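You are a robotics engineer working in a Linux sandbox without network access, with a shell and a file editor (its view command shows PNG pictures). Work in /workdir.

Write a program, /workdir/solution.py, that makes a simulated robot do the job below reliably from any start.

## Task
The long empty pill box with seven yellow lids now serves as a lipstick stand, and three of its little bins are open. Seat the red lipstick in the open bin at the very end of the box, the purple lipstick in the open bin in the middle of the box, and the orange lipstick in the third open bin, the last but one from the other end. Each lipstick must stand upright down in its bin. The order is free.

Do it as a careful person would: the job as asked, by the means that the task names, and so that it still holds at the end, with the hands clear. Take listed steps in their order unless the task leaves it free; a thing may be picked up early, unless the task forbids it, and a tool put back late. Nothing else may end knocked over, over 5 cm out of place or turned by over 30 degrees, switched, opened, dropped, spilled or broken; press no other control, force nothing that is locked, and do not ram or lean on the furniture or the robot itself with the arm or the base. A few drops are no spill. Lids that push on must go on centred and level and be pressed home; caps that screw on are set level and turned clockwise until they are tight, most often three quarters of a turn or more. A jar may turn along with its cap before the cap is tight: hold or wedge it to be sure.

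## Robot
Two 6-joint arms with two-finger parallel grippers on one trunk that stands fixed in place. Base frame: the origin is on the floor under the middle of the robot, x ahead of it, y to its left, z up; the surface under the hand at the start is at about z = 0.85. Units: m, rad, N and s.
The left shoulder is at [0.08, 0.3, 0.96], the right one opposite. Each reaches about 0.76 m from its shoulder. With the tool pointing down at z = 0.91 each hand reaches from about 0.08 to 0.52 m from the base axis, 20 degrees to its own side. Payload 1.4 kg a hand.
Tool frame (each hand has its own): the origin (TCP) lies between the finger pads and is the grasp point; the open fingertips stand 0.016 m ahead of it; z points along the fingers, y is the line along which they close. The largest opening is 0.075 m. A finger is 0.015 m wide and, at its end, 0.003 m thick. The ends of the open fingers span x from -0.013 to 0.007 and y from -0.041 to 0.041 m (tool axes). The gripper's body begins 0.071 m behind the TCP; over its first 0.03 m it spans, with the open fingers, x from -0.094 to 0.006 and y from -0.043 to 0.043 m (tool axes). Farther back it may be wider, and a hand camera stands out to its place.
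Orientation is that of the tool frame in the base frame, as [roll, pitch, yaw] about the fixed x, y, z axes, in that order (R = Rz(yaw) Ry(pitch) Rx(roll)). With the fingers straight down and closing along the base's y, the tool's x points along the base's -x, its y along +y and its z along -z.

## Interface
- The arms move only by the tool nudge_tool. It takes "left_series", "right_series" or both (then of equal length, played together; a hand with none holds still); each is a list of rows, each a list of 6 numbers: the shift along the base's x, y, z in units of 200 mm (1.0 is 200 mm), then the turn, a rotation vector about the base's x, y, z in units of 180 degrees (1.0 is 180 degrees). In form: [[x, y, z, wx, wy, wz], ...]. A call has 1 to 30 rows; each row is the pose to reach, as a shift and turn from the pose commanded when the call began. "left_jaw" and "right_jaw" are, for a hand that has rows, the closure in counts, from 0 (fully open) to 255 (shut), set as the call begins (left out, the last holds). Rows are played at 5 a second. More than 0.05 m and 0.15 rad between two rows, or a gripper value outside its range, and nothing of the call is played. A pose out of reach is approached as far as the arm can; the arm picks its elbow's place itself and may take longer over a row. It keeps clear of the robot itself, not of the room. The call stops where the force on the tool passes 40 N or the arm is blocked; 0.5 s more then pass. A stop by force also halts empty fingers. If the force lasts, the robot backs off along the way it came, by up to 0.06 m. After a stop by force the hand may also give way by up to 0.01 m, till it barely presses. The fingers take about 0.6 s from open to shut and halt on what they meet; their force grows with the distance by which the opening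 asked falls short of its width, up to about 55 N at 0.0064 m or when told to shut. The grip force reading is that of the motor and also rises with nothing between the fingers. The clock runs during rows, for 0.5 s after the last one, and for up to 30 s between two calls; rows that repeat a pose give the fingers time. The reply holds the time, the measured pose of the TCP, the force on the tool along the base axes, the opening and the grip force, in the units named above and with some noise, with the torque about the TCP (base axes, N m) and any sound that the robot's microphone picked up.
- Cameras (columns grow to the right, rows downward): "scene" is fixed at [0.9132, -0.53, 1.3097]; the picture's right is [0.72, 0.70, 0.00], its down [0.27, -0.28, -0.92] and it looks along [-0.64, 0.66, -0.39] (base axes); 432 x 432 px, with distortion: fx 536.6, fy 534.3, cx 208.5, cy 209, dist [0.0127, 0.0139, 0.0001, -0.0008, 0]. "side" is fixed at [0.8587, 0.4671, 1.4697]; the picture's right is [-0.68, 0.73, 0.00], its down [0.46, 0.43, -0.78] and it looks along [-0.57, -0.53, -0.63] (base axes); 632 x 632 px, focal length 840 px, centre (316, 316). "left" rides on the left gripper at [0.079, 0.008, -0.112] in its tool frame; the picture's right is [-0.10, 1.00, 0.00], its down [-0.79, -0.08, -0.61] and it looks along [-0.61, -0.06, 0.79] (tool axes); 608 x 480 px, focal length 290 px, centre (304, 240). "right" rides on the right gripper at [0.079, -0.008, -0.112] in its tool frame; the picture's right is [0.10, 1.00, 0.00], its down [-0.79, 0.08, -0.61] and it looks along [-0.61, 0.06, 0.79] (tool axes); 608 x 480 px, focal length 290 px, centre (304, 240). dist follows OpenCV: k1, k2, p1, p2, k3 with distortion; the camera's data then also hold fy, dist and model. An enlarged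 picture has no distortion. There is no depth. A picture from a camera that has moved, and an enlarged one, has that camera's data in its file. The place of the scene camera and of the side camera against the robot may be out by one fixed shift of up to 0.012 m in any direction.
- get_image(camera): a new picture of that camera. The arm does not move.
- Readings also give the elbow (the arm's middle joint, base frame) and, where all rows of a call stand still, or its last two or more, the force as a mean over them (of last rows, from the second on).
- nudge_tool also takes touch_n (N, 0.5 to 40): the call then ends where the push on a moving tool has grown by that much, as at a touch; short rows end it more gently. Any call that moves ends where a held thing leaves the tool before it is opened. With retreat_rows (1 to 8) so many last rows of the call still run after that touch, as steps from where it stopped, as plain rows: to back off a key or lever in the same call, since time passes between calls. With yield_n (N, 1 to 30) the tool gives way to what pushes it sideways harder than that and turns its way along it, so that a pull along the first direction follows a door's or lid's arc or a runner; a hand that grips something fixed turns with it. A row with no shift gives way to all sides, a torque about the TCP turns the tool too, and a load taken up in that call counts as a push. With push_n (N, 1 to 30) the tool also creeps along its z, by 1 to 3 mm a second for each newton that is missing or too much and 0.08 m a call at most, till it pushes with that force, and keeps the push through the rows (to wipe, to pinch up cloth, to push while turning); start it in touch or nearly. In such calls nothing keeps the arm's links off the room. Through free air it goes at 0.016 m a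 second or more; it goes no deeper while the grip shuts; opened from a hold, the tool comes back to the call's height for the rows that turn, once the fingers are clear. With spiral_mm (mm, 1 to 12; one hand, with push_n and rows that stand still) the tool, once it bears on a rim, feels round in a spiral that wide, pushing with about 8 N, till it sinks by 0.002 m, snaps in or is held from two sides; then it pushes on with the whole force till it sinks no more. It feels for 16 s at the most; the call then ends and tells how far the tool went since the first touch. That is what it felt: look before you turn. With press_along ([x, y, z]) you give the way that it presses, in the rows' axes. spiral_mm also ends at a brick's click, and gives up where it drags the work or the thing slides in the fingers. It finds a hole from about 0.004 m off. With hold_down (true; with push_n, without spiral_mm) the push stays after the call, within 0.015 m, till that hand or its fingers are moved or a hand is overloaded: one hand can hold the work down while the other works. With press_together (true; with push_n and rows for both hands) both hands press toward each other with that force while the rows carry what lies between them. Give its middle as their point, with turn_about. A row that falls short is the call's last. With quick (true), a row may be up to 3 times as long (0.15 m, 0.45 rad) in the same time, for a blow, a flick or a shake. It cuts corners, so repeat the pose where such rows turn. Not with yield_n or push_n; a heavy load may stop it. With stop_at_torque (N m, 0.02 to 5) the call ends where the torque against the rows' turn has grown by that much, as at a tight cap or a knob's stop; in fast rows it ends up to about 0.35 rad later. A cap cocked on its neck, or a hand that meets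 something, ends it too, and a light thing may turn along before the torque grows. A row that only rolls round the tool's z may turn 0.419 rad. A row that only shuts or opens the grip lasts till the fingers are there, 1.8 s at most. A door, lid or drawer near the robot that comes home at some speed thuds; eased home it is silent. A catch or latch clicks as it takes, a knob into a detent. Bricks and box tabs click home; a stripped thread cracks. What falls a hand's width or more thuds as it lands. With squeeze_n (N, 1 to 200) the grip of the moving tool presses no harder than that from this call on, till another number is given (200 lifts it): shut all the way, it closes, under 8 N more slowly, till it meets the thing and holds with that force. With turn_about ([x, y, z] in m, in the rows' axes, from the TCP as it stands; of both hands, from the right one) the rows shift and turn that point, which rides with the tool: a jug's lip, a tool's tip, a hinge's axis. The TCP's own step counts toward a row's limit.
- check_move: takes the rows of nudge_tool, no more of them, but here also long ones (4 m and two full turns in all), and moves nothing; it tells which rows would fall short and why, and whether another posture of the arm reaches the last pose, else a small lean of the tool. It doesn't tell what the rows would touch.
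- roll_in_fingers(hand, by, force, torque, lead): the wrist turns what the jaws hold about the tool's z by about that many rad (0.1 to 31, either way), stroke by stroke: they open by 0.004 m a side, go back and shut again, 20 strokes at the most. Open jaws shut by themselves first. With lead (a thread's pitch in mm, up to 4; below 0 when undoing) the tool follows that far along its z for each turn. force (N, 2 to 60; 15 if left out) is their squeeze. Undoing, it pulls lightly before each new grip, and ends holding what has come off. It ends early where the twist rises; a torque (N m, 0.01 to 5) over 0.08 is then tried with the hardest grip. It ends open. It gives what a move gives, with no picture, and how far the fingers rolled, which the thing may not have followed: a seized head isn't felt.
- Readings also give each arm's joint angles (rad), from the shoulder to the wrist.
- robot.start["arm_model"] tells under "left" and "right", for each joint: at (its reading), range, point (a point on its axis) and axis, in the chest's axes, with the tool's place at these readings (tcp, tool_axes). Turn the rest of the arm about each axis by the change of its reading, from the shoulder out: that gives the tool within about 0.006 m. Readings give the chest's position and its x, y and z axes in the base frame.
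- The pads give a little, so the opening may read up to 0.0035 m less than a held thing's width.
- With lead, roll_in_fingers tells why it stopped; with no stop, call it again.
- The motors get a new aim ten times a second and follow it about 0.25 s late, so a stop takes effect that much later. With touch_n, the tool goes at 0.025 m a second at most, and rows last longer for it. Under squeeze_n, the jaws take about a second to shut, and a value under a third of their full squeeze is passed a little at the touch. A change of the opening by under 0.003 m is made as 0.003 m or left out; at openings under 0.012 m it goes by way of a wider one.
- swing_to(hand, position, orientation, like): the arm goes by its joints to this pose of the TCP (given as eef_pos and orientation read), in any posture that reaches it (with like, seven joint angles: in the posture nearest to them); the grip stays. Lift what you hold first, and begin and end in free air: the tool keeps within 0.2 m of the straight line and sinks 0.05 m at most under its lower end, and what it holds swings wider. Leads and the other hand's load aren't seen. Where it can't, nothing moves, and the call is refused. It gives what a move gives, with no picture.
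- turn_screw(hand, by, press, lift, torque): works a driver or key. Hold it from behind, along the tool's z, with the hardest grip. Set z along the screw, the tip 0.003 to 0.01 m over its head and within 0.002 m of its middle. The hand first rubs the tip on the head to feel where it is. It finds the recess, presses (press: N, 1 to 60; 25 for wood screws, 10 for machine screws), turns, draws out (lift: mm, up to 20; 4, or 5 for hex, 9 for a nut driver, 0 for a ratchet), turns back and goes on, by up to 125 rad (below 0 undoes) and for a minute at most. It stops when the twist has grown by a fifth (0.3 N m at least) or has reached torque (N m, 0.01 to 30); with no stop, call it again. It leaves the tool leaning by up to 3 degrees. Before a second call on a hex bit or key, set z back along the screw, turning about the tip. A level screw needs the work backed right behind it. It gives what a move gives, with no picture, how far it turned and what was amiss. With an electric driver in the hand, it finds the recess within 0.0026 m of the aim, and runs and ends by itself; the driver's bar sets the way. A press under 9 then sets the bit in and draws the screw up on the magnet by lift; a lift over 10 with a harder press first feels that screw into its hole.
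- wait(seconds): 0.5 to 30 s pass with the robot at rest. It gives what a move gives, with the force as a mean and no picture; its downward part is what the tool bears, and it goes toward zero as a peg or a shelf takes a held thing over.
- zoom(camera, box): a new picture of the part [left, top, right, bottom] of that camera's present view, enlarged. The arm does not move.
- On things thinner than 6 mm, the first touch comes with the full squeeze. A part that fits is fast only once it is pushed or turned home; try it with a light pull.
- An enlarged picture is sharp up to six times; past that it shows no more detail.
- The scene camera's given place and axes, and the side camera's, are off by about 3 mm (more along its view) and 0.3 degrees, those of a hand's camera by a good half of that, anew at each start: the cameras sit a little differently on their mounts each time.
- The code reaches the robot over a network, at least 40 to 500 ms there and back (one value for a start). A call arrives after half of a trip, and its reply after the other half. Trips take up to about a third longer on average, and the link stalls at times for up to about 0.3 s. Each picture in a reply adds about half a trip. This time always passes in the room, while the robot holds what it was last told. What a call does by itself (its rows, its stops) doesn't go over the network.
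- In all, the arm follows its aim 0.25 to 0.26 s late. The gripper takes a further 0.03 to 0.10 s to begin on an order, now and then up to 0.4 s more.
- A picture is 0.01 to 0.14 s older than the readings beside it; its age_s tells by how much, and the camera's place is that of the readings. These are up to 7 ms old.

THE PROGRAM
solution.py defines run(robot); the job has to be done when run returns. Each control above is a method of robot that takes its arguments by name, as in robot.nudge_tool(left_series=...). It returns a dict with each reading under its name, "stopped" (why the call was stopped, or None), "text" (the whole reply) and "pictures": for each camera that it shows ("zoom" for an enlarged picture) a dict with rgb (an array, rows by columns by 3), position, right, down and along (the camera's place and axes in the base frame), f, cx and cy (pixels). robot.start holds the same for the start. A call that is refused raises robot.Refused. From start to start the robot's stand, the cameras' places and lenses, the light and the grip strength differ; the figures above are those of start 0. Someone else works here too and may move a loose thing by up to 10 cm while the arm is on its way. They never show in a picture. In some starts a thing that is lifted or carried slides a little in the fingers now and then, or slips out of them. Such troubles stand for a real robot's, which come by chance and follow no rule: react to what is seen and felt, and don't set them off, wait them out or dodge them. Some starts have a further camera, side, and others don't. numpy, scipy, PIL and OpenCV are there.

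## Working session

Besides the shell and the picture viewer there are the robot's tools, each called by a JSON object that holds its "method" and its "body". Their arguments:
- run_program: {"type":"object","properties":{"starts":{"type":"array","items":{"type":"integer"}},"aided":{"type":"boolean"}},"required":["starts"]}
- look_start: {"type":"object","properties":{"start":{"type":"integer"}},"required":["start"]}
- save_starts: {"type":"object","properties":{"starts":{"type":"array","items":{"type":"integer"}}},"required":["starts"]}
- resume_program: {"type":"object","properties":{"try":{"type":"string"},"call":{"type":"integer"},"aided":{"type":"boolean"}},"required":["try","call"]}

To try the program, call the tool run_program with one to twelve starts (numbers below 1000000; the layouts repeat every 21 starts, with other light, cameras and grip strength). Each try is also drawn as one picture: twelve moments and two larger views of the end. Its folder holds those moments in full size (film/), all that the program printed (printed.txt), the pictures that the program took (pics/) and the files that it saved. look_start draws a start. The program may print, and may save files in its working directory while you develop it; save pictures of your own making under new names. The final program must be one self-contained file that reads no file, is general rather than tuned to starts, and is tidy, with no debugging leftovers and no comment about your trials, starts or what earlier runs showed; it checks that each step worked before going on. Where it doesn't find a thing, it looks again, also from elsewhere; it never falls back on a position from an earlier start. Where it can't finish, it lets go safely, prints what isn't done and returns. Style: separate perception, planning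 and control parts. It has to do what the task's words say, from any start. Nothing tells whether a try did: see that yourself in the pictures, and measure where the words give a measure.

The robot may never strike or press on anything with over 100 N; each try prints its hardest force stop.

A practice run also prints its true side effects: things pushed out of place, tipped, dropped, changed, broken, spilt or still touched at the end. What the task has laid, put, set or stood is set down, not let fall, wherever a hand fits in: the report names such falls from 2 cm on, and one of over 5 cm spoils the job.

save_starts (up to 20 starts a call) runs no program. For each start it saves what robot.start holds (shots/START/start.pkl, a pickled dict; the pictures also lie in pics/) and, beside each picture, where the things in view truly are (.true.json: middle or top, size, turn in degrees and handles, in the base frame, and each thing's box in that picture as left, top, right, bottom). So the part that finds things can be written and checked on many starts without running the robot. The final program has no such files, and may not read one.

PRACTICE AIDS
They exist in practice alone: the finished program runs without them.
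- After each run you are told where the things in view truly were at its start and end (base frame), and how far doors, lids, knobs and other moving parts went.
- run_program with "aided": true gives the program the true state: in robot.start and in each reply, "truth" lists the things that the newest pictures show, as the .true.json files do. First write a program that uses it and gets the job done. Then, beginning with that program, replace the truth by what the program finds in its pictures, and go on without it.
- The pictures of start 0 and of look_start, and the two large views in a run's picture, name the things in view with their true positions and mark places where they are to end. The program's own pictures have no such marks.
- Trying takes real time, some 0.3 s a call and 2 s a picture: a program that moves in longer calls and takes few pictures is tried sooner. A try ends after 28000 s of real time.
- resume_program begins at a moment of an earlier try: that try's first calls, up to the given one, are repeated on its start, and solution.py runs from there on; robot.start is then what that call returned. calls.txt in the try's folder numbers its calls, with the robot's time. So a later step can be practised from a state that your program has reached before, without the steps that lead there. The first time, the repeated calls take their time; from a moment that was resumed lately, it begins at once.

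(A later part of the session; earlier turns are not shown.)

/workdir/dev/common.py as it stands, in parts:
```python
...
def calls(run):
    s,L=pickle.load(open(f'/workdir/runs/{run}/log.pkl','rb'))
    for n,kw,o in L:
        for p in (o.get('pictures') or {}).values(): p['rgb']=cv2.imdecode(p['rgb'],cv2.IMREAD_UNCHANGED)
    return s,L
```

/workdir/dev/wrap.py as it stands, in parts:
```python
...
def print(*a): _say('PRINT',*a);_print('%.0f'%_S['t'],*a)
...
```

```bash
cd /workdir; cat dev/p4_task.py dev/wrap.py dev/mk.sh dev/common.py
```

```text
# ----------------------------------------------------------------------------------------------
# The job
# ----------------------------------------------------------------------------------------------

FIXED_PLAY, FINE_PLAY, ROUGH_PLAY = 0.3, 0.8, 4.0   # doubt in a camera's tilt (degrees)
HOVER = 0.038                                       # of a carried lipstick over where it is to rest
MOST_TRIES = 12                                     # at each lipstick


class Job:
    def __init__(self, robot):
        self.robot = robot
        self.hands = [Hand(robot, side) for side in ("left", "right")]
        self.fixed_cameras = [name for name in ("scene", "side") if name in robot.start["pictures"]]
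        self.scene = Scene()

    def undone(self):
        return [colour for colour in BIN_OF if not self.scene.is_seated(colour)]

    # Looking

    def look(self, hand):
        """A hand's view, levelled by the box where that shows, and the play that is left in it."""
        view = hand.look()
        box = find_box(view, ROUGH_PLAY, self.scene.box)
        if box is None:
            return view, ROUGH_PLAY
        correction = levelling(box, hand.pose.p)
        hand.correct(correction)
        view.camera = correction @ view.camera
        self.scene.move_box(Box(correction @ box.pose, box.way))
        return view, FINE_PLAY

    def note_lipsticks(self, hand, view, play, colours, grip=None):
        """Take in those lipsticks that a hand's view shows clearly; returns their colours."""
        shape = hand_shape(hand.opening, grip)
        shape[:, :3] = hand.pose(shape[:, :3])
        seen = []
        for colour in colours:
            pose, fit = find_lipstick(view, colour, self.scene.box, play, self.scene.lipsticks.get(colour))
            if fit > 0.7 and shows_whole(view, pose, shape):
                self.scene.note(colour, pose)
                seen.append(colour)
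        return seen

    def survey(self, colours):
        """Find the box and these lipsticks with all cameras, and tie the hands to what they show."""
        views = [(View(self.robot.get_image(camera=name)["pictures"][name]), FIXED_PLAY, None)
                 for name in self.fixed_cameras] + [(hand.look(), ROUGH_PLAY, hand) for hand in self.hands]
        anchored, sightings = False, []
        for view, play, hand in views:
            box = find_box(view, play, self.scene.box)
            if box is not None:
                if not anchored:
                    pivot = box.pose.p if hand is None else hand.pose.p
                    self.scene.move_box(Box(levelling(box, pivot) @ box.pose, box.way))
                    anchored = True
                correction = self.scene.box.pose @ box.pose.inverse()
                view.camera, play = correction @ view.camera, min(play, FINE_PLAY)
                if hand is not None:
                    hand.correct(correction)
            sightings += [(colour, *find_lipstick(view, colour, self.scene.box, play)) for colour in colours]
        for colour, pose, fit in sorted(sightings, key=lambda sighting: sighting[2]):
            if fit > 0.7:
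                self.scene.note(colour, pose)
        if not self.scene.spots:
            self.scene.note_spots()

    def look_at(self, hand, target, distance, colours):
        """Bring a hand's camera to bear on a place; returns which of the lipsticks it sees."""
        for other in self.hands:
            if other is not hand:
                self.park(other)
        self.travel(hand, facing(target, 42, -20 * hand.outward, distance))
        return self.note_lipsticks(hand, *self.look(hand), colours)

    def search(self, colour):
        """Look over the counter from several places until a lipstick shows."""
        for hand, (ahead, aside) in product(self.hands, ((-0.03, 0.0), (-0.12, 0.1), (-0.03, 0.22))):
            target = self.scene.box.pose.p + [ahead, aside * hand.outward, 0]
            if self.look_at(hand, target, 0.19, [colour]):
                return

    def inspect(self):
        """Look at the bins from both sides; a lipstick counts as seated only if it is seen so."""
        seen = set()
        for hand in self.hands:
            seen.update(self.look_at(hand, self.scene.box.pose.p + 0.025 * UP, 0.15, BIN_OF))
            if self.undone():
                return
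        for colour in set(BIN_OF) - seen:
            del self.scene.lipsticks[colour]

    # Moving

    def travel(self, hand, goal, grip=None):
        hand.follow(plan_path(self.scene, hand, goal, hand_shape(hand.opening, grip)), FAST)

    def park(self, hand):
        """Move a hand up to its own side, where its camera overlooks the counter."""
        goal = facing([0.41, 0.29 * hand.outward, TABLE_Z + 0.19], 50, -35 * hand.outward, 0)
        if self.scene.box is None:
            hand.follow([Pose(hand.pose.R, np.array([*hand.pose.p[:2], goal.p[2]])), goal], FAST)
        elif np.linalg.norm(hand.pose.p - goal.p) > 0.04:
            self.travel(hand, goal)

    def pick_up(self, colour, reach):
        """Come in on a lipstick by sight, grip it and lift it; returns the grip."""
        hand, resting = reach.hand, reach.resting
        hand.open_to(reach.opening)
        self.travel(hand, backed(resting @ reach.grip, STANDOFF))
        view, play = self.look(hand)
        self.note_lipsticks(hand, view, play, [other for other in self.undone() if other != colour])
        for distance in (0.045, 0, 0, 0, 0, None):
            pose, _ = find_lipstick(view, colour, self.scene.box, max(play, 1.5), resting)
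            if pose is None:
                del self.scene.lipsticks[colour]
                raise Mishap(f"the {colour} lipstick is not where it was")
            self.scene.note(colour, pose)
            axis = self.scene.lipsticks[colour].z
            seen = resting.redirected(axis, pose.p + GRIP_HEIGHT * (pose.z - axis))
            if np.linalg.norm(seen.p - resting.p) > 0.025 or angle_between(seen.z, resting.z) > 15:
                raise Mishap(f"the {colour} lipstick has moved")
            resting = seen
            if np.all(np.abs(hand.pose.inverse()((resting @ reach.grip).p)) < [0.004, 0.0025, 0.004]):
                break
            if distance is None:
                raise Mishap(f"the fingers do not get round the {colour} lipstick")
            hand.go_to(backed(resting @ reach.grip, distance))
            view = hand.look()
        grip = resting.inverse() @ hand.pose
        hand.shut()
        del self.scene.lipsticks[colour]
        if not hand.holds:
            raise Mishap(f"the fingers missed the {colour} lipstick")
        hand.rise(HOVER)
        return grip

    def measure_grip(self, hand, colour, grip):
        """Look at the held lipstick and the box; returns the grip as it is now, the view and its play."""
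        if not hand.holds:
            raise Mishap(f"the {colour} lipstick has left the fingers")
        view, play = self.look(hand)
        expected = hand.pose @ grip.inverse()
        pose = find_held(view, colour, expected, hand.pose, self.scene.box)
        if pose is not None:
            grip = expected.redirected(pose.z, pose.p).inverse() @ hand.pose
        return grip, view, play

    def lower_into_place(self, hand, colour, grip, resting):
        """Line the held lipstick up over its place and lower it; returns the grip and if it is down."""
        in_bin = self.scene.box.covers(resting.p)
        on_box = self.scene.box.pose.inverse() @ resting
        for _ in range(6):
            grip, _, play = self.measure_grip(hand, colour, grip)
            if in_bin and play != FINE_PLAY:
                hand.rise(0.05)
                self.survey([])
                return grip, False
            if in_bin:
                resting = self.scene.box.pose @ on_box
            held = hand.pose @ grip.inverse()
            miss, tilt = resting.p + HOVER * UP - held.p, angle_between(resting.z, held.z)
            if np.linalg.norm(miss[:2]) > 0.025 or tilt > 12:
                return grip, False
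            if tilt < 3 and np.all(np.abs(miss[:2]) < ([0.003, 0.002] if in_bin else 0.01)):
                break
            hand.go_to(resting.shifted(HOVER * UP) @ grip)
        else:
            return grip, False
        rest_height = (resting @ grip).p[2]
        hand.follow([hand.pose.shifted((rest_height + 0.01 - hand.pose.p[2]) * UP)], SLOW)
        hand.sink_to(rest_height - (0.001 if play == FINE_PLAY else 0.02))
        grip, _, play = self.measure_grip(hand, colour, grip)
        if (hand.pose @ grip.inverse()).p[2] < resting.p[2] + (0.005 if play == FINE_PLAY else 0.012):
            return grip, True
        hand.rise(HOVER)
        return grip, False

    def put_down(self, hand, colour, grip):
        """Carry the held lipstick to the best place that its grip allows, and set it down there."""
        for _ in range(5):
            grip, view, play = self.measure_grip(hand, colour, grip)
            self.note_lipsticks(hand, view, play, [other for other in self.undone() if other != colour], grip)
            reach = plan_put(self.scene, self.hands, hand, colour, grip)
            if reach is None:
                break
            self.travel(hand, reach.resting.shifted(HOVER * UP) @ grip, grip)
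            grip, is_down = self.lower_into_place(hand, colour, grip, reach.resting)
            if is_down:
                return self.let_go(hand, colour, reach.opening, hand.pose @ grip.inverse())
        raise Mishap(f"the {colour} lipstick cannot be set down")

    def let_go(self, hand, colour, opening, expected):
        hand.open_to(opening)
        hand.follow([backed(hand.pose, STANDOFF)], SLOW)
        view, play = self.look(hand)
        pose, fit = find_lipstick(view, colour, self.scene.box, play, expected)
        if fit < 0.65:
            raise Mishap(f"the {colour} lipstick does not show where it was set down")
        self.scene.note(colour, pose)

    def recover(self, reach):
        """After a mishap, put back what the hand still holds, clear the view and look afresh."""
        hand = reach.hand
        hand.rise(max(TABLE_Z + 0.1 - hand.pose.p[2], 0))
        if hand.holds:
            taken_at = reach.resting @ reach.grip
            self.travel(hand, taken_at.shifted(HOVER * UP), reach.grip)
            hand.sink_to(taken_at.p[2] - 0.01)
            hand.open_to(reach.opening)
            hand.follow([backed(hand.pose, STANDOFF)], SLOW)
        self.park(hand)
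        self.survey(self.undone())

    # The whole

    def move(self, colour):
        """Bring a lipstick to its bin, or a step nearer to it; returns False if there is no way to try."""
        if colour not in self.scene.lipsticks:
            self.search(colour)
        reach = plan_pick(self.scene, self.hands, colour) if colour in self.scene.lipsticks else None
        if reach is None:
            self.scene.lipsticks.pop(colour, None)
            return False
        for hand in self.hands:
            if hand is not reach.hand:
                self.park(hand)
        try:
            self.put_down(reach.hand, colour, self.pick_up(colour, reach))
        except Mishap as mishap:
            print(f"Starting over: {mishap}")
            self.recover(reach)
        return True

    def work(self):
        for hand in self.hands:
            self.park(hand)
        self.survey(BIN_OF)
        tries = dict.fromkeys(BIN_OF, 0)
        while left := [colour for colour in self.undone() if tries[colour] < MOST_TRIES]:
            colour = min(left, key=tries.get)
            tries[colour] += 1
            try:
                if not self.move(colour):
                    tries[colour] += 3
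                if not self.undone():
                    self.inspect()
            except Mishap as mishap:
                print(f"Starting over: {mishap}")
        for hand in self.hands:
            self.park(hand)


def run(robot):
    job = Job(robot)
    job.work()
    undone = job.undone()
    print(f"Not seated: {', '.join(undone)}." if undone else "All three lipsticks stand in their bins.")


# ---- development only ----
import pickle as _pk, traceback as _tb
_T=[];_LOG=[];_S={'t':0,'truth':None}
def _say(*a): _T.append('%6.1f #%d '%(_S['t'],len(_LOG))+' '.join(str(x) for x in a))
def _f(v,k=1e3): return '['+' '.join('%.1f'%(x*k) for x in v)+']'
class _Proxy:
    def __init__(s,r): s._r=r;s.start=r.start;s.Refused=r.Refused
    def __getattr__(s,n):
        def call(**kw):
            o=getattr(s._r,n)(**kw);c=dict(o)
            if c.get('pictures'): c['pictures']={k:dict(v,rgb=cv2.imencode('.png',v['rgb'])[1]) for k,v in c['pictures'].items()}
            _LOG.append((n,kw,c));_S['t']=o.get('time',_S['t']) or _S['t']
            if o.get('truth'): _S['truth']=o['truth']
            if o.get('stopped'): _say('STOPPED',o['stopped'])
            return o
        return call
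def _wrap(owner,name,after,before=None):
    f=owner[name] if isinstance(owner,dict) else getattr(owner,name)
    def g(*a,**k):
        if before: before(*a,**k)
        r=f(*a,**k)
        if after: after(r,*a,**k)
        return r
    if isinstance(owner,dict): owner[name]=g
    else: setattr(owner,name,g)
def _show(r):
    if r is None: return 'None'
    t=r.resting@r.grip;z=r.grip.z
    return '%s lean %.0f th %.0f az %.0f at %s ax %s op %.3f sc %.2f'%(r.hand.side,np.degrees(np.arctan2(z[0],-z[2])),angle_between(t.z,-UP),np.degrees(np.arctan2(t.z[1],t.z[0])),_f(r.resting.p),_f(r.resting.z,1),r.opening,r.score)
_G=globals()
_wrap(Hand,'follow',lambda r,h,path,speed,**k:_say('  follow',h.side,'to',_f(path[-1].p),'miss',_f(path[-1].p-h.pose.p),_f(turn_of(path[-1].R@h.pose.R.T),57.3),'op %.1f'%(h.opening*1e3)))
_wrap(Hand,'correct',lambda r,h,c:_say('  error',h.side,_f(h.error_shift),_f(turn_of(h.error_turn),57.3)))
_wrap(Hand,'shut',lambda r,h:_say('shut',h.opening))
_wrap(Hand,'sink_to',lambda r,h,z:_say('sunk',_f(h.pose.p),'to %.1f'%(z*1e3)))
_wrap(Hand,'nudge',lambda r,h,s,*a:_say('  nudge',_f(s),'at',_f(h.pose.p)))
_wrap(_G,'find_box',lambda r,v,*a:_say('  box',None if r is None else (_f(r.pose.p),_f(turn_of(r.pose.R),57.3),'%.2f'%box_match(v,r))))
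_wrap(_G,'find_lipstick',lambda r,v,c,*a:_say('  lip',c,None if r[0] is None else (_f(r[0].p),_f(r[0].z,57.3),'%.2f'%r[1])))
_wrap(_G,'find_held',lambda r,v,c,e,t,b:_say('  held',c,None if r is None else (_f(r.p),_f(r.z,57.3),'slid',_f(r.p-e.p),'%.1f'%angle_between(r.z,e.z))))
_wrap(_G,'plan_pick',lambda r,s,h,c:_say('PICK',c,_show(r)))
_wrap(_G,'plan_put',lambda r,s,hs,h,c,g:_say('PUT',c,_show(r)))
for _n in('survey','inspect','search','recover','let_go'):
    _wrap(Job,_n,None,lambda *a,_n=_n,**k:_say(_n.upper()))
_print=print
def print(*a): _say('PRINT',*a);_print('%.0f'%_S['t'],*a)
_run=run
def run(robot):
    try: _run(_Proxy(robot))
    except Exception: _say(_tb.format_exc());_print(_tb.format_exc()[-900:])
    finally:
        open('trace.txt','w').write('\n'.join(_T)+'\n');_pk.dump((robot.start,_LOG),open('log.pkl','wb'))
#!/bin/sh
cd /workdir/dev; ./build.sh; cat sol.py wrap.py $1 > /workdir/solution.py; python -m py_compile /workdir/solution.py && wc -l sol.py
import pickle, json, glob, numpy as np, cv2
def load(n): return pickle.load(open(f'/workdir/shots/{n}/start.pkl','rb'))
def truth(n):
    out={}
    for f in glob.glob(f'/workdir/shots/{n}/pics/*.true.json'):
        for t in json.load(open(f))['things']:
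            k=t['name']
            if k=='lipstick cap': k+=str(t['centre'])
            out[k]=t
    return out
def save(name,rgb): cv2.imwrite(f'/workdir/view/{name}.png',np.ascontiguousarray(rgb[:,:,::-1]))
def montage(ims,cols,size=None):
    if size: ims=[cv2.resize(i,size,interpolation=cv2.INTER_AREA) for i in ims]
    while len(ims)%cols: ims.append(np.zeros_like(ims[0]))
    return np.vstack([np.hstack(ims[i:i+cols]) for i in range(0,len(ims),cols)])
def pic(run,name):
    d=json.load(open(f'/workdir/runs/{run}/pics/{name}.json'))
    d={k:(np.array(v) if isinstance(v,list) else v) for k,v in d.items()}
    d['rgb']=cv2.imread(f'/workdir/runs/{run}/pics/{name}.png')[:,:,::-1].copy()
    return d
np.set_printoptions(suppress=True,linewidth=170,precision=4)
def log(run):
    L=pickle.load(open(f'/workdir/runs/{run}/log.pkl','rb'))
    for e in L:
        if e.get('kind')=='pic': e['pic']['rgb']=cv2.imdecode(e['pic']['rgb'],cv2.IMREAD_UNCHANGED)
    return L
def calls(run):
    s,L=pickle.load(open(f'/workdir/runs/{run}/log.pkl','rb'))
    for n,kw,o in L:
        for p in (o.get('pictures') or {}).values(): p['rgb']=cv2.imdecode(p['rgb'],cv2.IMREAD_UNCHANGED)
    return s,L
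```

{"method": "run_program", "body": {"starts": [25,35,8]}}

```text
start 25: the program ran to its end; ended at 1134 s after 567 calls; force stops 0; side effects: none; picture: runs/008_start25/film.png
truly, at the start (base frame, m): red lipstick middle [0.53, 0.12, 0.882], turned -90.0 degrees; monday cell of the morning pill box top [0.63, 0.095, 0.853], turned -90.0 degrees; purple lipstick middle [0.53, 0.0, 0.882], turned -90.0 degrees; thursday cell of the morning pill box top [0.63, 0.0, 0.853], turned -90.0 degrees; orange lipstick middle [0.53, -0.12, 0.882], turned -90.0 degrees; saturday cell of the morning pill box top [0.63, -0.063, 0.853], turned -90.0 degrees; lipstick cap middle [0.53, -0.12, 0.899], turned -90.0 degrees; lipstick cap middle [0.53, 0.12, 0.899], turned -90.0 degrees; oils drawer middle [0.621, 0.314, 0.716], slid to 0.0 (shut 0.0, open 0.312); sunday lid of the morning pill box middle [0.627, -0.095, 0.872], turned to -0.0 degrees (shut 0.0, open 115.0); cuticle pusher middle [0.705, 0.298, 0.854], turned -86.0 degrees; battery drawer middle [0.621, -0.164, 0.716], slid to 0.0 (shut 0.0, open 0.312); rechargeable battery middle [0.722, -0.259, 0.857], turned 80.0 degrees; lipstick cap middle [0.53, 0.0, 0.899], turned -90.0 degrees; tuesday lid of the morning pill box middle [0.627, 0.064, 0.872], turned to -0.0 degrees (shut 0.0, open 115.0); monday lid of the evening pill box middle [0.516, -0.605, 0.872], turned to -0.0 degrees (shut 0.0, open 115.0)
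truly, at the end (base frame, m): red lipstick middle [0.561, 0.111, 0.86], turned -131.0 degrees; monday cell of the morning pill box top [0.629, 0.091, 0.853], turned -90.0 degrees; purple lipstick middle [0.572, -0.015, 0.861], turned 123.0 degrees; thursday cell of the morning pill box top [0.63, -0.005, 0.853], turned -90.0 degrees; orange lipstick middle [0.464, 0.033, 0.86], turned 3.0 degrees; saturday cell of the morning pill box top [0.63, -0.068, 0.853], turned -90.0 degrees; lipstick cap middle [0.463, 0.051, 0.86], turned 3.0 degrees; lipstick cap middle [0.574, 0.099, 0.86], turned -131.0 degrees; sunday lid of the morning pill box middle [0.627, -0.1, 0.872], turned to 0.0 degrees (shut 0.0, open 115.0); cuticle pusher middle [0.705, 0.298, 0.854], turned -86.0 degrees; monday lid of the morning pill box middle [0.66, 0.091, 0.892], turned to 115.0 degrees (shut 0.0, open 115.0); tuesday lid of the morning pill box middle [0.626, 0.059, 0.872], turned to -0.0 degrees (shut 0.0, open 115.0); saturday lid of the morning pill box middle [0.661, -0.068, 0.892], turned to 115.0 degrees (shut 0.0, open 115.0); rechargeable battery middle [0.722, -0.259, 0.857], turned 80.0 degrees; monday lid of the evening pill box middle [0.516, -0.605, 0.872], turned to -0.0 degrees (shut 0.0, open 115.0); wednesday lid of the morning pill box middle [0.626, 0.027, 0.872], turned to -0.0 degrees (shut 0.0, open 115.0)
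truly, parts that move: oils drawer slides from 0 (shut) to 312 (open) mm: 0 at the start, 0 to 0 on the way, 0 at the end; sunday lid of the morning pill box turns from 0 (shut) to 115 (open) degrees: -0 at the start, -0 to -0 on the way, 0 at the end; battery drawer slides from 0 (shut) to 312 (open) mm: 0 at the start, 0 to 0 on the way, 0 at the end; tuesday lid of the morning pill box turns from 0 (shut) to 115 (open) degrees: -0 at the start, -0 to -0 on the way, -0 at the end; monday lid of the evening pill box turns from 0 (shut) to 115 (open) degrees: -0 at the start, -0 to -0 on the way, -0 at the end; friday lid of the morning pill box turns from 0 (shut) to 115 (open) degrees: -0 at the start, -0 to -0 on the way, -0 at the end; monday lid of the morning pill box turns from 0 (shut) to 115 (open) degrees: 115 at the start, 115 to 115 on the way, 115 at the end; wednesday lid of the morning pill box turns from 0 (shut) to 115 (open) degrees: -0 at the start, -0 to -0 on the way, -0 at the end
34 Starting over: the red lipstick has moved
73 Starting over: the purple lipstick is not where it was
146 Starting over: the orange lipstick cannot be set down
208 Starting over: the purple lipstick has moved
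378 Starting over: the orange lipstick cannot be set down
515 Starting over: the orange lipstick is not where it was
546 Starting over: the orange lipstick is not where it was
582 Starting over: the red lipstick is not where it was
638 Starting over: the orange lipstick is not where it was
680 Starting over: the red lipstick is not where it was
714 Starting over: the orange lipstick is not where it was
753 Starting over: the red lipstick is not where it was
794 Starting over: the orange lipstick is not where it was
811 Starting over: the red lipstick is not where it was
861 Starting over: the orange lipstick is not where it was
908 Starting over: the red lipstick is not where it was
946 Starting over: the orange lipstick is not where it was
988 Starting over: the red lipstick is not where it was
1027 Starting over: the orange lipstick is not where it was
1072 Starting over: the red lipstick is not where it was
1113 Starting over: the orange lipstick is not where it was
1132 Not seated: red, purple, orange.

start 35: the program ran to its end; ended at 778 s after 440 calls; force stops 1, the hardest at 40 N; side effects: none; picture: runs/008_start35/film.png
truly, at the start (base frame, m): red lipstick middle [0.48, 0.12, 0.882], turned -90.0 degrees; monday cell of the morning pill box top [0.58, 0.095, 0.853], turned -90.0 degrees; purple lipstick middle [0.48, 0.0, 0.882], turned -90.0 degrees; thursday cell of the morning pill box top [0.58, 0.0, 0.853], turned -90.0 degrees; orange lipstick middle [0.48, -0.12, 0.882], turned -90.0 degrees; saturday cell of the morning pill box top [0.58, -0.063, 0.853], turned -90.0 degrees; lipstick cap middle [0.48, 0.12, 0.899], turned -90.0 degrees; lipstick cap middle [0.48, -0.12, 0.899], turned -90.0 degrees; oils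 drawer middle [0.571, 0.314, 0.716], slid to 0.0 (shut 0.0, open 0.312); cuticle pusher middle [0.655, 0.298, 0.854], turned -86.0 degrees; sunday lid of the morning pill box middle [0.577, -0.095, 0.872], turned to -0.0 degrees (shut 0.0, open 115.0); battery drawer middle [0.571, -0.164, 0.716], slid to 0.0 (shut 0.0, open 0.312); rechargeable battery middle [0.672, -0.259, 0.857], turned 80.0 degrees; rechargeable battery middle [0.688, -0.291, 0.857], turned -70.0 degrees; monday lid of the morning pill box middle [0.611, 0.095, 0.892], turned to 115.0 degrees (shut 0.0, open 115.0); rechargeable battery middle [0.672, -0.199, 0.857], turned -82.0 degrees
truly, at the end (base frame, m): red lipstick middle [0.6, 0.163, 0.86], turned -151.0 degrees; monday cell of the morning pill box top [0.623, 0.096, 0.853], turned -102.0 degrees; purple lipstick middle [0.572, 0.125, 0.86], turned 168.0 degrees; thursday cell of the morning pill box top [0.603, 0.003, 0.853], turned -102.0 degrees; orange lipstick middle [0.497, -0.063, 0.86], turned 162.0 degrees; saturday cell of the morning pill box top [0.59, -0.059, 0.853], turned -102.0 degrees; lipstick cap middle [0.502, -0.046, 0.86], turned 162.0 degrees; sunday lid of the morning pill box middle [0.581, -0.09, 0.872], turned to -0.0 degrees (shut 0.0, open 115.0); lipstick cap middle [0.576, 0.142, 0.86], turned 168.0 degrees; lipstick cap middle [0.609, 0.148, 0.86], turned -151.0 degrees; saturday lid of the morning pill box middle [0.621, -0.065, 0.892], turned to 115.0 degrees (shut 0.0, open 115.0); cuticle pusher middle [0.655, 0.298, 0.854], turned -86.0 degrees; friday lid of the morning pill box middle [0.593, -0.027, 0.872], turned to -0.0 degrees (shut 0.0, open 115.0); rechargeable battery middle [0.672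, -0.259, 0.857], turned 80.0 degrees; rechargeable battery middle [0.672, -0.199, 0.857], turned -82.0 degrees; rechargeable battery middle [0.688, -0.229, 0.857], turned -102.0 degrees
truly, parts that move: oils drawer slides from 0 (shut) to 312 (open) mm: 0 at the start, 0 to 0 on the way, 0 at the end; sunday lid of the morning pill box turns from 0 (shut) to 115 (open) degrees: -0 at the start, -0 to -0 on the way, -0 at the end; battery drawer slides from 0 (shut) to 312 (open) mm: 0 at the start, 0 to 0 on the way, 0 at the end; monday lid of the morning pill box turns from 0 (shut) to 115 (open) degrees: 115 at the start, 115 to 115 on the way, 115 at the end; tuesday lid of the morning pill box turns from 0 (shut) to 115 (open) degrees: -0 at the start, -0 to -0 on the way, -0 at the end; wednesday lid of the morning pill box turns from 0 (shut) to 115 (open) degrees: -0 at the start, -0 to -0 on the way, -0 at the end; thursday lid of the morning pill box turns from 0 (shut) to 115 (open) degrees: 115 at the start, 115 to 115 on the way, 115 at the end; friday lid of the morning pill box turns from 0 (shut) to 115 (open) degrees: -0 at the start, -0 to -0 on the way, -0 at the end
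27 Starting over: the red lipstick has moved
58 Starting over: the purple lipstick has moved
76 Starting over: the orange lipstick is not where it was
112 Starting over: the purple lipstick is not where it was
133 Starting over: the orange lipstick is not where it was
175 Starting over: the purple lipstick has moved
206 Starting over: the orange lipstick is not where it was
246 Starting over: the purple lipstick is not where it was
288 Starting over: the orange lipstick is not where it was
334 Starting over: the purple lipstick is not where it was
373 Starting over: the orange lipstick is not where it was
420 Starting over: the red lipstick has moved
439 Starting over: the purple lipstick is not where it was
477 Starting over: the orange lipstick is not where it was
495 Starting over: the red lipstick is not where it was
536 Starting over: the purple lipstick has moved
574 Starting over: the orange lipstick is not where it was
608 Starting over: stopped in row 3 (left hand): the force on the tool passed its limit at 40 N (the readings are from after the stop); the commanded pose is now the measured one
635 Starting over: the orange lipstick is not where it was
660 Starting over: the orange lipstick is not where it was
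686 Starting over: the orange lipstick is not where it was
711 Starting over: the orange lipstick is not where it was
737 Starting over: the red lipstick has moved
763 Starting over: the orange lipstick is not where it was
778 Not seated: red, purple, orange.

start 8: the program ran to its end; ended at 527 s after 264 calls; force stops 0; side effects: none; picture: runs/008_start8/film.png
truly, at the start (base frame, m): red lipstick middle [0.48, 0.12, 0.882], turned -90.0 degrees; monday cell of the morning pill box top [0.58, 0.095, 0.853], turned -90.0 degrees; purple lipstick middle [0.48, 0.0, 0.882], turned -90.0 degrees; thursday cell of the morning pill box top [0.58, 0.0, 0.853], turned -90.0 degrees; orange lipstick middle [0.48, -0.12, 0.882], turned -90.0 degrees; saturday cell of the morning pill box top [0.58, -0.063, 0.853], turned -90.0 degrees; lipstick cap middle [0.48, 0.12, 0.899], turned -90.0 degrees; lipstick cap middle [0.48, -0.12, 0.899], turned -90.0 degrees; oils drawer middle [0.571, 0.314, 0.716], slid to 0.0 (shut 0.0, open 0.312); cuticle pusher middle [0.655, 0.298, 0.854], turned -86.0 degrees; sunday lid of the morning pill box middle [0.577, -0.095, 0.872], turned to -0.0 degrees (shut 0.0, open 115.0); battery drawer middle [0.571, -0.164, 0.716], slid to 0.0 (shut 0.0, open 0.312); monday lid of the morning pill box middle [0.611, 0.095, 0.892], turned to 115.0 degrees (shut 0.0, open 115.0); tuesday lid of the morning pill box middle [0.577, 0.064, 0.872], turned to -0.0 degrees (shut 0.0, open 115.0); lipstick cap middle [0.48, 0.0, 0.899], turned -90.0 degrees; calcium tablet middle [0.658, -0.467, 0.857], turned -90.0 degrees
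truly, at the end (base frame, m): red lipstick middle [0.549, 0.093, 0.86], turned 176.0 degrees; monday cell of the morning pill box top [0.581, 0.095, 0.853], turned -90.0 degrees; purple lipstick middle [0.48, -0.051, 0.86], turned 45.0 degrees; thursday cell of the morning pill box top [0.581, 0.0, 0.853], turned -90.0 degrees; orange lipstick middle [0.523, -0.08, 0.86], turned -47.0 degrees; saturday cell of the morning pill box top [0.58, -0.063, 0.853], turned -90.0 degrees; lipstick cap middle [0.492, -0.063, 0.86], turned 45.0 degrees; sponge middle [0.5, 0.72, 0.866]; lipstick cap middle [0.536, -0.068, 0.86], turned -47.0 degrees; sunday lid of the morning pill box middle [0.577, -0.095, 0.872], turned to -0.0 degrees (shut 0.0, open 115.0); monday lid of the evening pill box middle [0.466, -0.605, 0.872], turned to -0.0 degrees (shut 0.0, open 115.0)
truly, parts that move: oils drawer slides from 0 (shut) to 312 (open) mm: 0 at the start, 0 to 0 on the way, 0 at the end; sunday lid of the morning pill box turns from 0 (shut) to 115 (open) degrees: -0 at the start, -0 to -0 on the way, -0 at the end; battery drawer slides from 0 (shut) to 312 (open) mm: 0 at the start, 0 to 0 on the way, 0 at the end; monday lid of the morning pill box turns from 0 (shut) to 115 (open) degrees: 115 at the start, 115 to 115 on the way, 115 at the end; tuesday lid of the morning pill box turns from 0 (shut) to 115 (open) degrees: -0 at the start, -0 to -0 on the way, -0 at the end; monday lid of the evening pill box turns from 0 (shut) to 115 (open) degrees: -0 at the start, -0 to -0 on the way, -0 at the end; saturday lid of the morning pill box turns from 0 (shut) to 115 (open) degrees: 115 at the start, 115 to 115 on the way, 115 at the end; wednesday lid of the morning pill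 box turns from 0 (shut) to 115 (open) degrees: -0 at the start, -0 to -0 on the way, -0 at the end
34 Starting over: the red lipstick has moved
61 Starting over: the purple lipstick has moved
96 Starting over: the orange lipstick is not where it was
136 Starting over: the red lipstick is not where it was
173 Starting over: the purple lipstick is not where it was
195 Starting over: the orange lipstick is not where it was
214 Starting over: the red lipstick is not where it was
256 Starting over: the orange lipstick is not where it was
319 Starting over: the red lipstick is not where it was
360 Starting over: the purple lipstick has moved
397 Starting over: the purple lipstick has moved
425 Starting over: the purple lipstick has moved
455 Starting over: the purple lipstick has moved
483 Starting over: the purple lipstick has moved
505 Starting over: the purple lipstick is not where it was
526 Not seated: red, purple, orange.
```

```bash
cd /workdir; head -75 runs/008_start25/trace.txt | cut -c1-200
```

```text
   2.3 #1   follow left to [410.0 290.0 1040.0] miss [11.6 -8.0 32.7] [-15.3 -48.2 -32.1] op 74.9
   4.5 #2   follow right to [410.0 -290.0 1040.0] miss [0.3 9.7 33.8] [15.0 -45.7 32.6] op 74.9
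   4.5 #2 SURVEY
   4.5 #6   box ('[630.2 2.7 841.8]', '[0.1 0.1 0.5]', '0.87')
   4.5 #6   lip red ('[528.9 124.0 850.0]', '[0.0 -0.0 57.3]', '0.88')
   4.5 #6   lip purple ('[529.0 2.7 850.0]', '[-0.0 -0.0 57.3]', '0.98')
   4.5 #6   lip orange ('[529.2 -118.0 850.0]', '[-0.0 0.0 57.3]', '0.99')
   4.5 #6   box ('[632.2 2.4 841.6]', '[-0.1 0.2 -0.2]', '0.94')
   4.5 #6   lip red ('[528.6 121.5 850.0]', '[-0.1 0.0 57.3]', '0.98')
   4.5 #6   lip purple ('[530.0 1.4 850.0]', '[-0.2 0.0 57.3]', '0.98')
   4.5 #6   lip orange ('[531.5 -118.6 850.0]', '[-0.1 -0.1 57.3]', '0.99')
   4.5 #6   box ('[637.4 8.6 860.2]', '[-0.3 -0.7 2.8]', '0.71')
   4.5 #6   error left [6.2 2.5 -6.0] [0.3 0.7 -2.3]
   4.5 #6   lip red None
   4.5 #6   lip purple ('[531.9 3.1 849.9]', '[0.0 0.6 57.3]', '0.98')
   4.5 #6   lip orange None
   4.5 #6   box ('[636.7 -0.1 858.6]', '[-0.7 -2.8 0.5]', '0.78')
   4.5 #6   error right [0.8 0.9 -1.5] [0.7 2.8 -0.0]
   4.5 #6   lip red None
   4.5 #6   lip purple ('[529.6 0.0 849.9]', '[-0.4 0.0 57.3]', '0.99')
   4.5 #6   lip orange ('[531.4 -119.5 849.9]', '[-0.4 0.0 57.3]', '0.95')
   4.5 #6 PICK red left lean 45 th 45 az -10 at [528.6 121.5 850.0] ax [0.0 -0.0 1.0] op 0.050 sc 2.98
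  17.1 #9   follow left to [459.0 133.8 972.7] miss [56.3 -118.3 -26.8] [-0.8 -34.9 -3.7] op 49.9
  17.1 #10   box ('[627.9 -3.2 853.6]', '[-0.0 -0.1 0.1]', '0.90')
  17.1 #10   error left [6.2 2.5 -9.1] [0.3 0.7 -2.3]
  17.1 #10   lip purple ('[529.2 -1.5 849.9]', '[0.3 0.4 57.3]', '0.97')
  17.1 #10   lip orange ('[529.4 -124.0 849.9]', '[0.2 0.6 57.3]', '0.98')
  17.1 #10   lip red ('[530.0 118.5 849.9]', '[0.5 1.0 57.3]', '0.61')
  19.2 #11   follow left to [499.0 124.9 933.7] miss [118.1 -168.5 -72.5] [-1.1 -46.2 -5.0] op 49.9
  21.5 #12   nudge [118.1 -168.5 -72.5] at [502.4 124.5 942.7]
  22.8 #13   nudge [-3.4 0.4 -9.0] at [499.1 125.6 931.0]
  24.0 #14   nudge [-0.1 -0.7 2.7] at [498.6 125.4 928.4]
  25.3 #15   nudge [0.4 -0.5 5.3] at [498.3 124.9 928.7]
  25.3 #16   lip red ('[533.9 115.9 844.9]', '[1.3 1.9 57.3]', '0.96')
  29.6 #17   follow left to [535.0 117.6 896.8] miss [115.9 -170.1 -80.4] [-0.4 -46.0 -4.5] op 49.9
  31.9 #18   nudge [115.9 -170.1 -80.4] at [539.8 117.3 902.8]
  33.1 #19   nudge [-4.8 0.3 -6.0] at [535.6 118.7 895.4]
  34.4 #20   nudge [-0.6 -1.1 1.4] at [534.7 116.8 895.2]
  34.4 #21   lip red ('[535.4 129.5 857.9]', '[43.2 -37.6 -2.4]', '0.72')
  34.4 #21 PRINT Starting over: the red lipstick has moved
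  34.4 #21 RECOVER
  37.8 #22   follow left to [534.7 116.8 950.0] miss [115.9 -168.5 -49.2] [-0.5 -44.5 -4.9] op 49.9
  39.9 #24   follow left to [410.0 290.0 1040.0] miss [-9.0 4.0 40.7] [-11.8 -48.6 -27.9] op 49.9
  39.9 #24 SURVEY
  39.9 #28   box ('[630.0 1.9 841.6]', '[0.1 0.1 0.5]', '0.87')
  39.9 #28   lip red ('[536.2 135.6 860.4]', '[43.7 -37.1 0.1]', '0.90')
  39.9 #28   lip purple ('[528.7 2.2 850.0]', '[-0.0 -0.0 57.3]', '0.97')
  39.9 #28   lip orange ('[528.9 -118.7 850.0]', '[-0.0 0.0 57.3]', '0.99')
  39.9 #28   box ('[632.2 2.5 841.5]', '[-0.1 0.2 -0.2]', '0.94')
  39.9 #28   lip red ('[534.9 132.4 860.4]', '[43.7 -37.0 -0.0]', '0.91')
  39.9 #28   lip purple ('[529.8 0.8 850.0]', '[-0.1 -0.1 57.3]', '0.98')
  39.9 #28   lip orange ('[531.1 -119.6 850.0]', '[-0.1 0.0 57.3]', '0.99')
  39.9 #28   box ('[630.6 1.3 846.6]', '[-0.0 0.2 0.2]', '0.83')
  39.9 #28   error left [3.3 1.9 -6.6] [0.4 0.5 -1.9]
  39.9 #28   lip red ('[536.7 133.8 860.4]', '[43.5 -37.2 -0.2]', '0.66')
  39.9 #28   lip purple ('[530.6 2.4 849.9]', '[-0.1 0.7 57.3]', '0.96')
  39.9 #28   lip orange ('[532.4 -120.1 850.0]', '[-0.3 -0.2 57.3]', '0.97')
  39.9 #28   box ('[631.9 4.3 848.8]', '[0.2 -0.2 0.7]', '0.78')
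  39.9 #28   error right [-1.6 -0.2 1.4] [0.5 2.9 -0.2]
  39.9 #28   lip red None
  39.9 #28   lip purple ('[529.1 0.7 850.0]', '[0.0 0.4 57.3]', '0.92')
  39.9 #28   lip orange ('[530.5 -119.7 849.9]', '[-0.2 0.4 57.3]', '0.96')
  39.9 #28 PICK purple right lean 50 th 50 az 20 at [529.8 0.8 850.0] ax [0.0 0.0 1.0] op 0.050 sc 2.96
  52.3 #31   follow right to [457.8 -25.4 966.3] miss [77.2 164.0 -41.3] [1.8 -36.4 8.6] op 49.9
  52.3 #32   box ('[632.5 10.2 864.8]', '[0.8 -0.4 -0.1]', '0.90')
  52.3 #32   error right [-1.6 -0.2 -8.9] [-0.3 3.4 -0.2]
  52.3 #32   lip red ('[537.5 138.5 860.4]', '[43.7 -37.1 -0.0]', '0.98')
  52.3 #32   lip orange ('[530.5 -113.5 849.9]', '[-0.2 -0.3 57.3]', '0.99')
  52.3 #32   lip purple ('[531.6 7.3 849.2]', '[-0.4 -0.2 57.3]', '0.99')
  56.3 #34   follow right to [498.8 -4.7 930.2] miss [139.8 240.5 -78.2] [2.9 -49.7 12.0] op 49.9
  58.7 #35   nudge [139.8 240.5 -78.2] at [496.8 -2.5 933.2]
  60.0 #36   nudge [2.0 -2.2 -3.1] at [497.4 -4.2 927.3]
  61.2 #37   nudge [1.4 -0.5 2.8] at [500.4 -3.5 931.3]
  62.5 #38   nudge [-1.6 -1.2 -1.2] at [500.8 -4.2 931.7]
  62.5 #39   lip purple ('[530.1 12.8 857.9]', '[2.0 -0.8 57.3]', '0.99')
```

View /workdir/runs/008_start25/film.png

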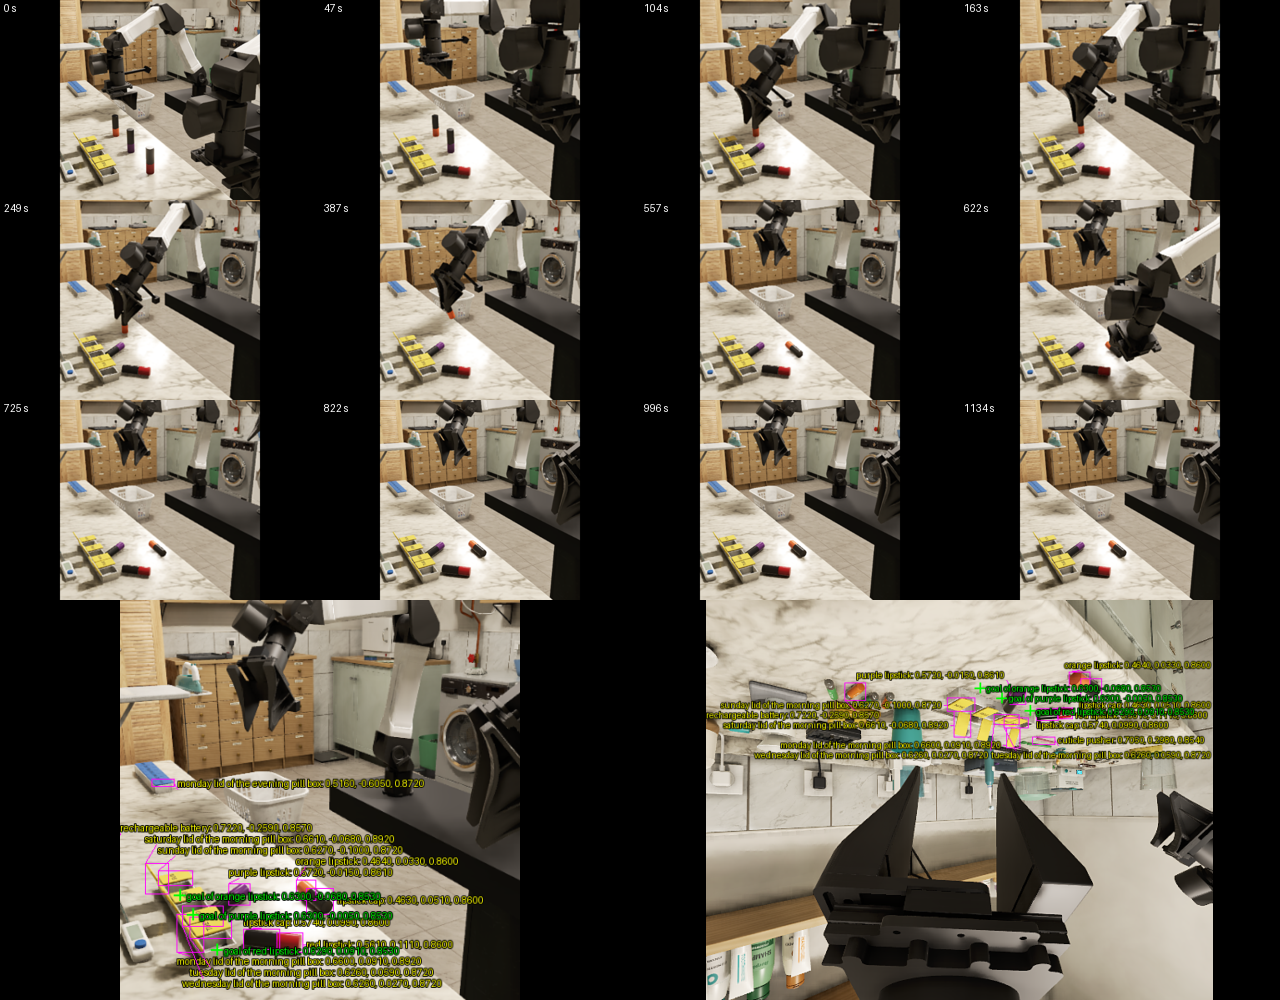

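```bash
cd /workdir/dev; cat > /tmp/a.py <<'E'
import sys;sys.path.insert(0,'/workdir/dev')
from common import *
s,L=calls('008_start25')
for i in (0,6,7,8,10):
    n,kw,o=L[i]
    print(i+1,n,{k:(len(v),np.array(v)[[0,len(v)//2,-1]].round(3).tolist()) if isinstance(v,list) else v for k,v in kw.items()})
    print(o['text'][:700])
E
python /tmp/a.py
```

```text
1 nudge_tool {'left_series': (21, [[0.009, -0.0, 0.03, -0.0, -0.004, 0.0], [0.012, -0.006, 0.786, -0.022, -0.071, -0.045], [0.056, -0.035, 0.786, -0.083, -0.272, -0.18]])}
time: 2.3
left_eef_pos: [0.3984, 0.298, 1.0073]
left_orientation: [-3.138, 0.002, 3.131]
left_force: [4.4, -0.3, 2.2]
left_wrist_torque: [0.02, 0.06, 0.05]
left_opening: 0.0749
left_grasp_force: 0.2
left_joint angles: [0.005, 0.452, 0.0, 1.159, 1.529, 1.567, -0.005]
left_elbow: [0.1948, 0.2988, 1.1981]
left hand out of reach, approached as far as the arm can: row 7 (row 7: joint 4 at its end (1 is at the shoulder); short by 0.011 m and 0.0 rad)
right_eef_pos: [0.3995, -0.2994, 0.8848]
right_orientation: [-3.134, 0.011, -3.131]
right_force: [0.2, 0.5, 0.2]
right_wrist_torque: [0.0, -0.02, 0.02]
right_opening: 0.0749
right_grasp_force: 0.0
right_joint angles: [0.007, 0.468, 0.0, 1.627, 1.038, 
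7 nudge_tool {'left_series': (5, [[0.0, 0.0, 0.0, 0.0, 0.0, 0.0], [0.0, 0.0, 0.0, 0.0, 0.0, 0.0], [0.0, 0.0, 0.0, 0.0, 0.0, 0.0]]), 'left_jaw': 85}
time: 13.2
left_eef_pos: [0.3984, 0.2979, 1.0071]
left_orientation: [-3.138, 0.0, 3.131]
left_force: [1.7, 0.2, 2.3]
left_mean force: [2.7, -0.34, 1.66]
left_wrist_torque: [-0.02, 0.06, 0.01]
left_opening: 0.0499
left_grasp_force: 0.0
left_joint angles: [0.005, 0.452, 0.0, 1.161, 1.529, 1.567, -0.005]
left_elbow: [0.1948, 0.2988, 1.1981]
right_eef_pos: [0.4099, -0.2995, 1.0062]
right_orientation: [-3.135, 0.045, -3.131]
right_force: [-2.8, 0.7, -2.8]
right_mean force: [-3.2, 0.17, -2.38]
right_wrist_torque: [0.0, -0.27, 0.02]
right_opening: 0.0749
right_grasp_force: 0.1
right_joint angles: [0.005, 0.456, 0.0, 1.152, 1.491, 1.578, -0.005]
right_elbow: [0.196, -0.2992, 1.1971]
left joints allo
8 nudge_tool {'left_series': (30, [[-0.007, 0.005, -0.021, 0.01, 0.034, 0.022], [0.073, -0.138, -0.249, 0.083, 0.204, 0.178], [0.219, -0.55, -0.318, 0.045, 0.084, 0.165]])}
time: 14.2
left_eef_pos: [0.3982, 0.2977, 1.007]
left_orientation: [-3.138, 0.0, 3.131]
left_force: [0.3, 0.1, 1.1]
left_wrist_torque: [0.02, 0.0, -0.02]
left_opening: 0.0499
left_grasp_force: 0.1
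left_joint angles: [0.005, 0.452, 0.0, 1.161, 1.529, 1.567, -0.005]
left_elbow: [0.1948, 0.2988, 1.1981]
left hand out of reach, approached as far as the arm can: row 1 (row 1: joint 4 at its end (1 is at the shoulder); short by 0.004 m and 0.122 rad)
right_eef_pos: [0.4099, -0.2995, 1.0062]
right_orientation: [-3.135, 0.045, -3.131]
right_force: [-2.3, 0.3, -2.3]
right_wrist_torque: [0.01, -0.26, 0.02]
right_opening: 0.0749
right_grasp_force: 0.1
right_joint angles: [0.005, 0.456, 0.0, 1.152, 1.49
9 nudge_tool {'left_series': (10, [[0.003, -0.031, -0.0, -0.002, -0.009, -0.001], [0.003, -0.187, 0.009, -0.018, -0.051, -0.008], [-0.005, -0.248, 0.017, -0.026, -0.067, -0.011]])}
time: 17.1
left_eef_pos: [0.3965, 0.2496, 1.0055]
left_orientation: [-3.068, 0.192, 3.107]
left_force: [4.3, 0.7, 1.5]
left_mean force: [5.49, -0.04, 2.73]
left_wrist_torque: [0.07, 0.03, -0.02]
left_opening: 0.0499
left_grasp_force: 0.1
left_joint angles: [0.11, 0.253, 0.0, 1.424, 1.269, 1.511, 0.075]
left_elbow: [0.1461, 0.2899, 1.2159]
right_eef_pos: [0.4099, -0.2995, 1.0062]
right_orientation: [-3.135, 0.045, -3.131]
right_force: [-3.4, 0.5, -2.9]
right_mean force: [-2.91, -0.01, -1.95]
right_wrist_torque: [0.03, -0.3, 0.0]
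right_opening: 0.0749
right_grasp_force: 0.1
right_joint angles: [0.005, 0.456, 0.0, 1.152, 1.491, 1.578, -0.005]
right_elbow: [0.196, -0.2992, 1.1971]
left joints al
11 nudge_tool {'left_series': (28, [[-0.056, 0.118, 0.026, -0.0, 0.039, 0.004], [-0.061, 0.302, -0.011, -0.001, 0.105, 0.01], [0.199, -0.044, -0.235, 0.004, 0.007, -0.001]])}
time: 19.2
left_eef_pos: [0.3747, 0.2909, 1.0153]
left_orientation: [-3.06, -0.005, 3.13]
left_force: [2.2, -1.9, 0.9]
left_wrist_torque: [0.01, -0.02, 0.06]
left_opening: 0.0499
left_grasp_force: 0.0
left_joint angles: [-0.01, 0.36, 0.0, 1.26, 1.529, 1.489, -0.023]
left_elbow: [0.173, 0.301, 1.2071]
left hand out of reach, approached as far as the arm can: row 2 (row 2: joint 4 at its end (1 is at the shoulder); short by 0.006 m and 0.035 rad)
right_eef_pos: [0.41, -0.2993, 1.0061]
right_orientation: [-3.135, 0.045, -3.129]
right_force: [-3.8, -0.8, -3.6]
right_wrist_torque: [-0.01, -0.29, 0.02]
right_opening: 0.0749
right_grasp_force: 0.0
right_joint angles: [0.007, 0.456, 0.0, 1.152, 1.49
```

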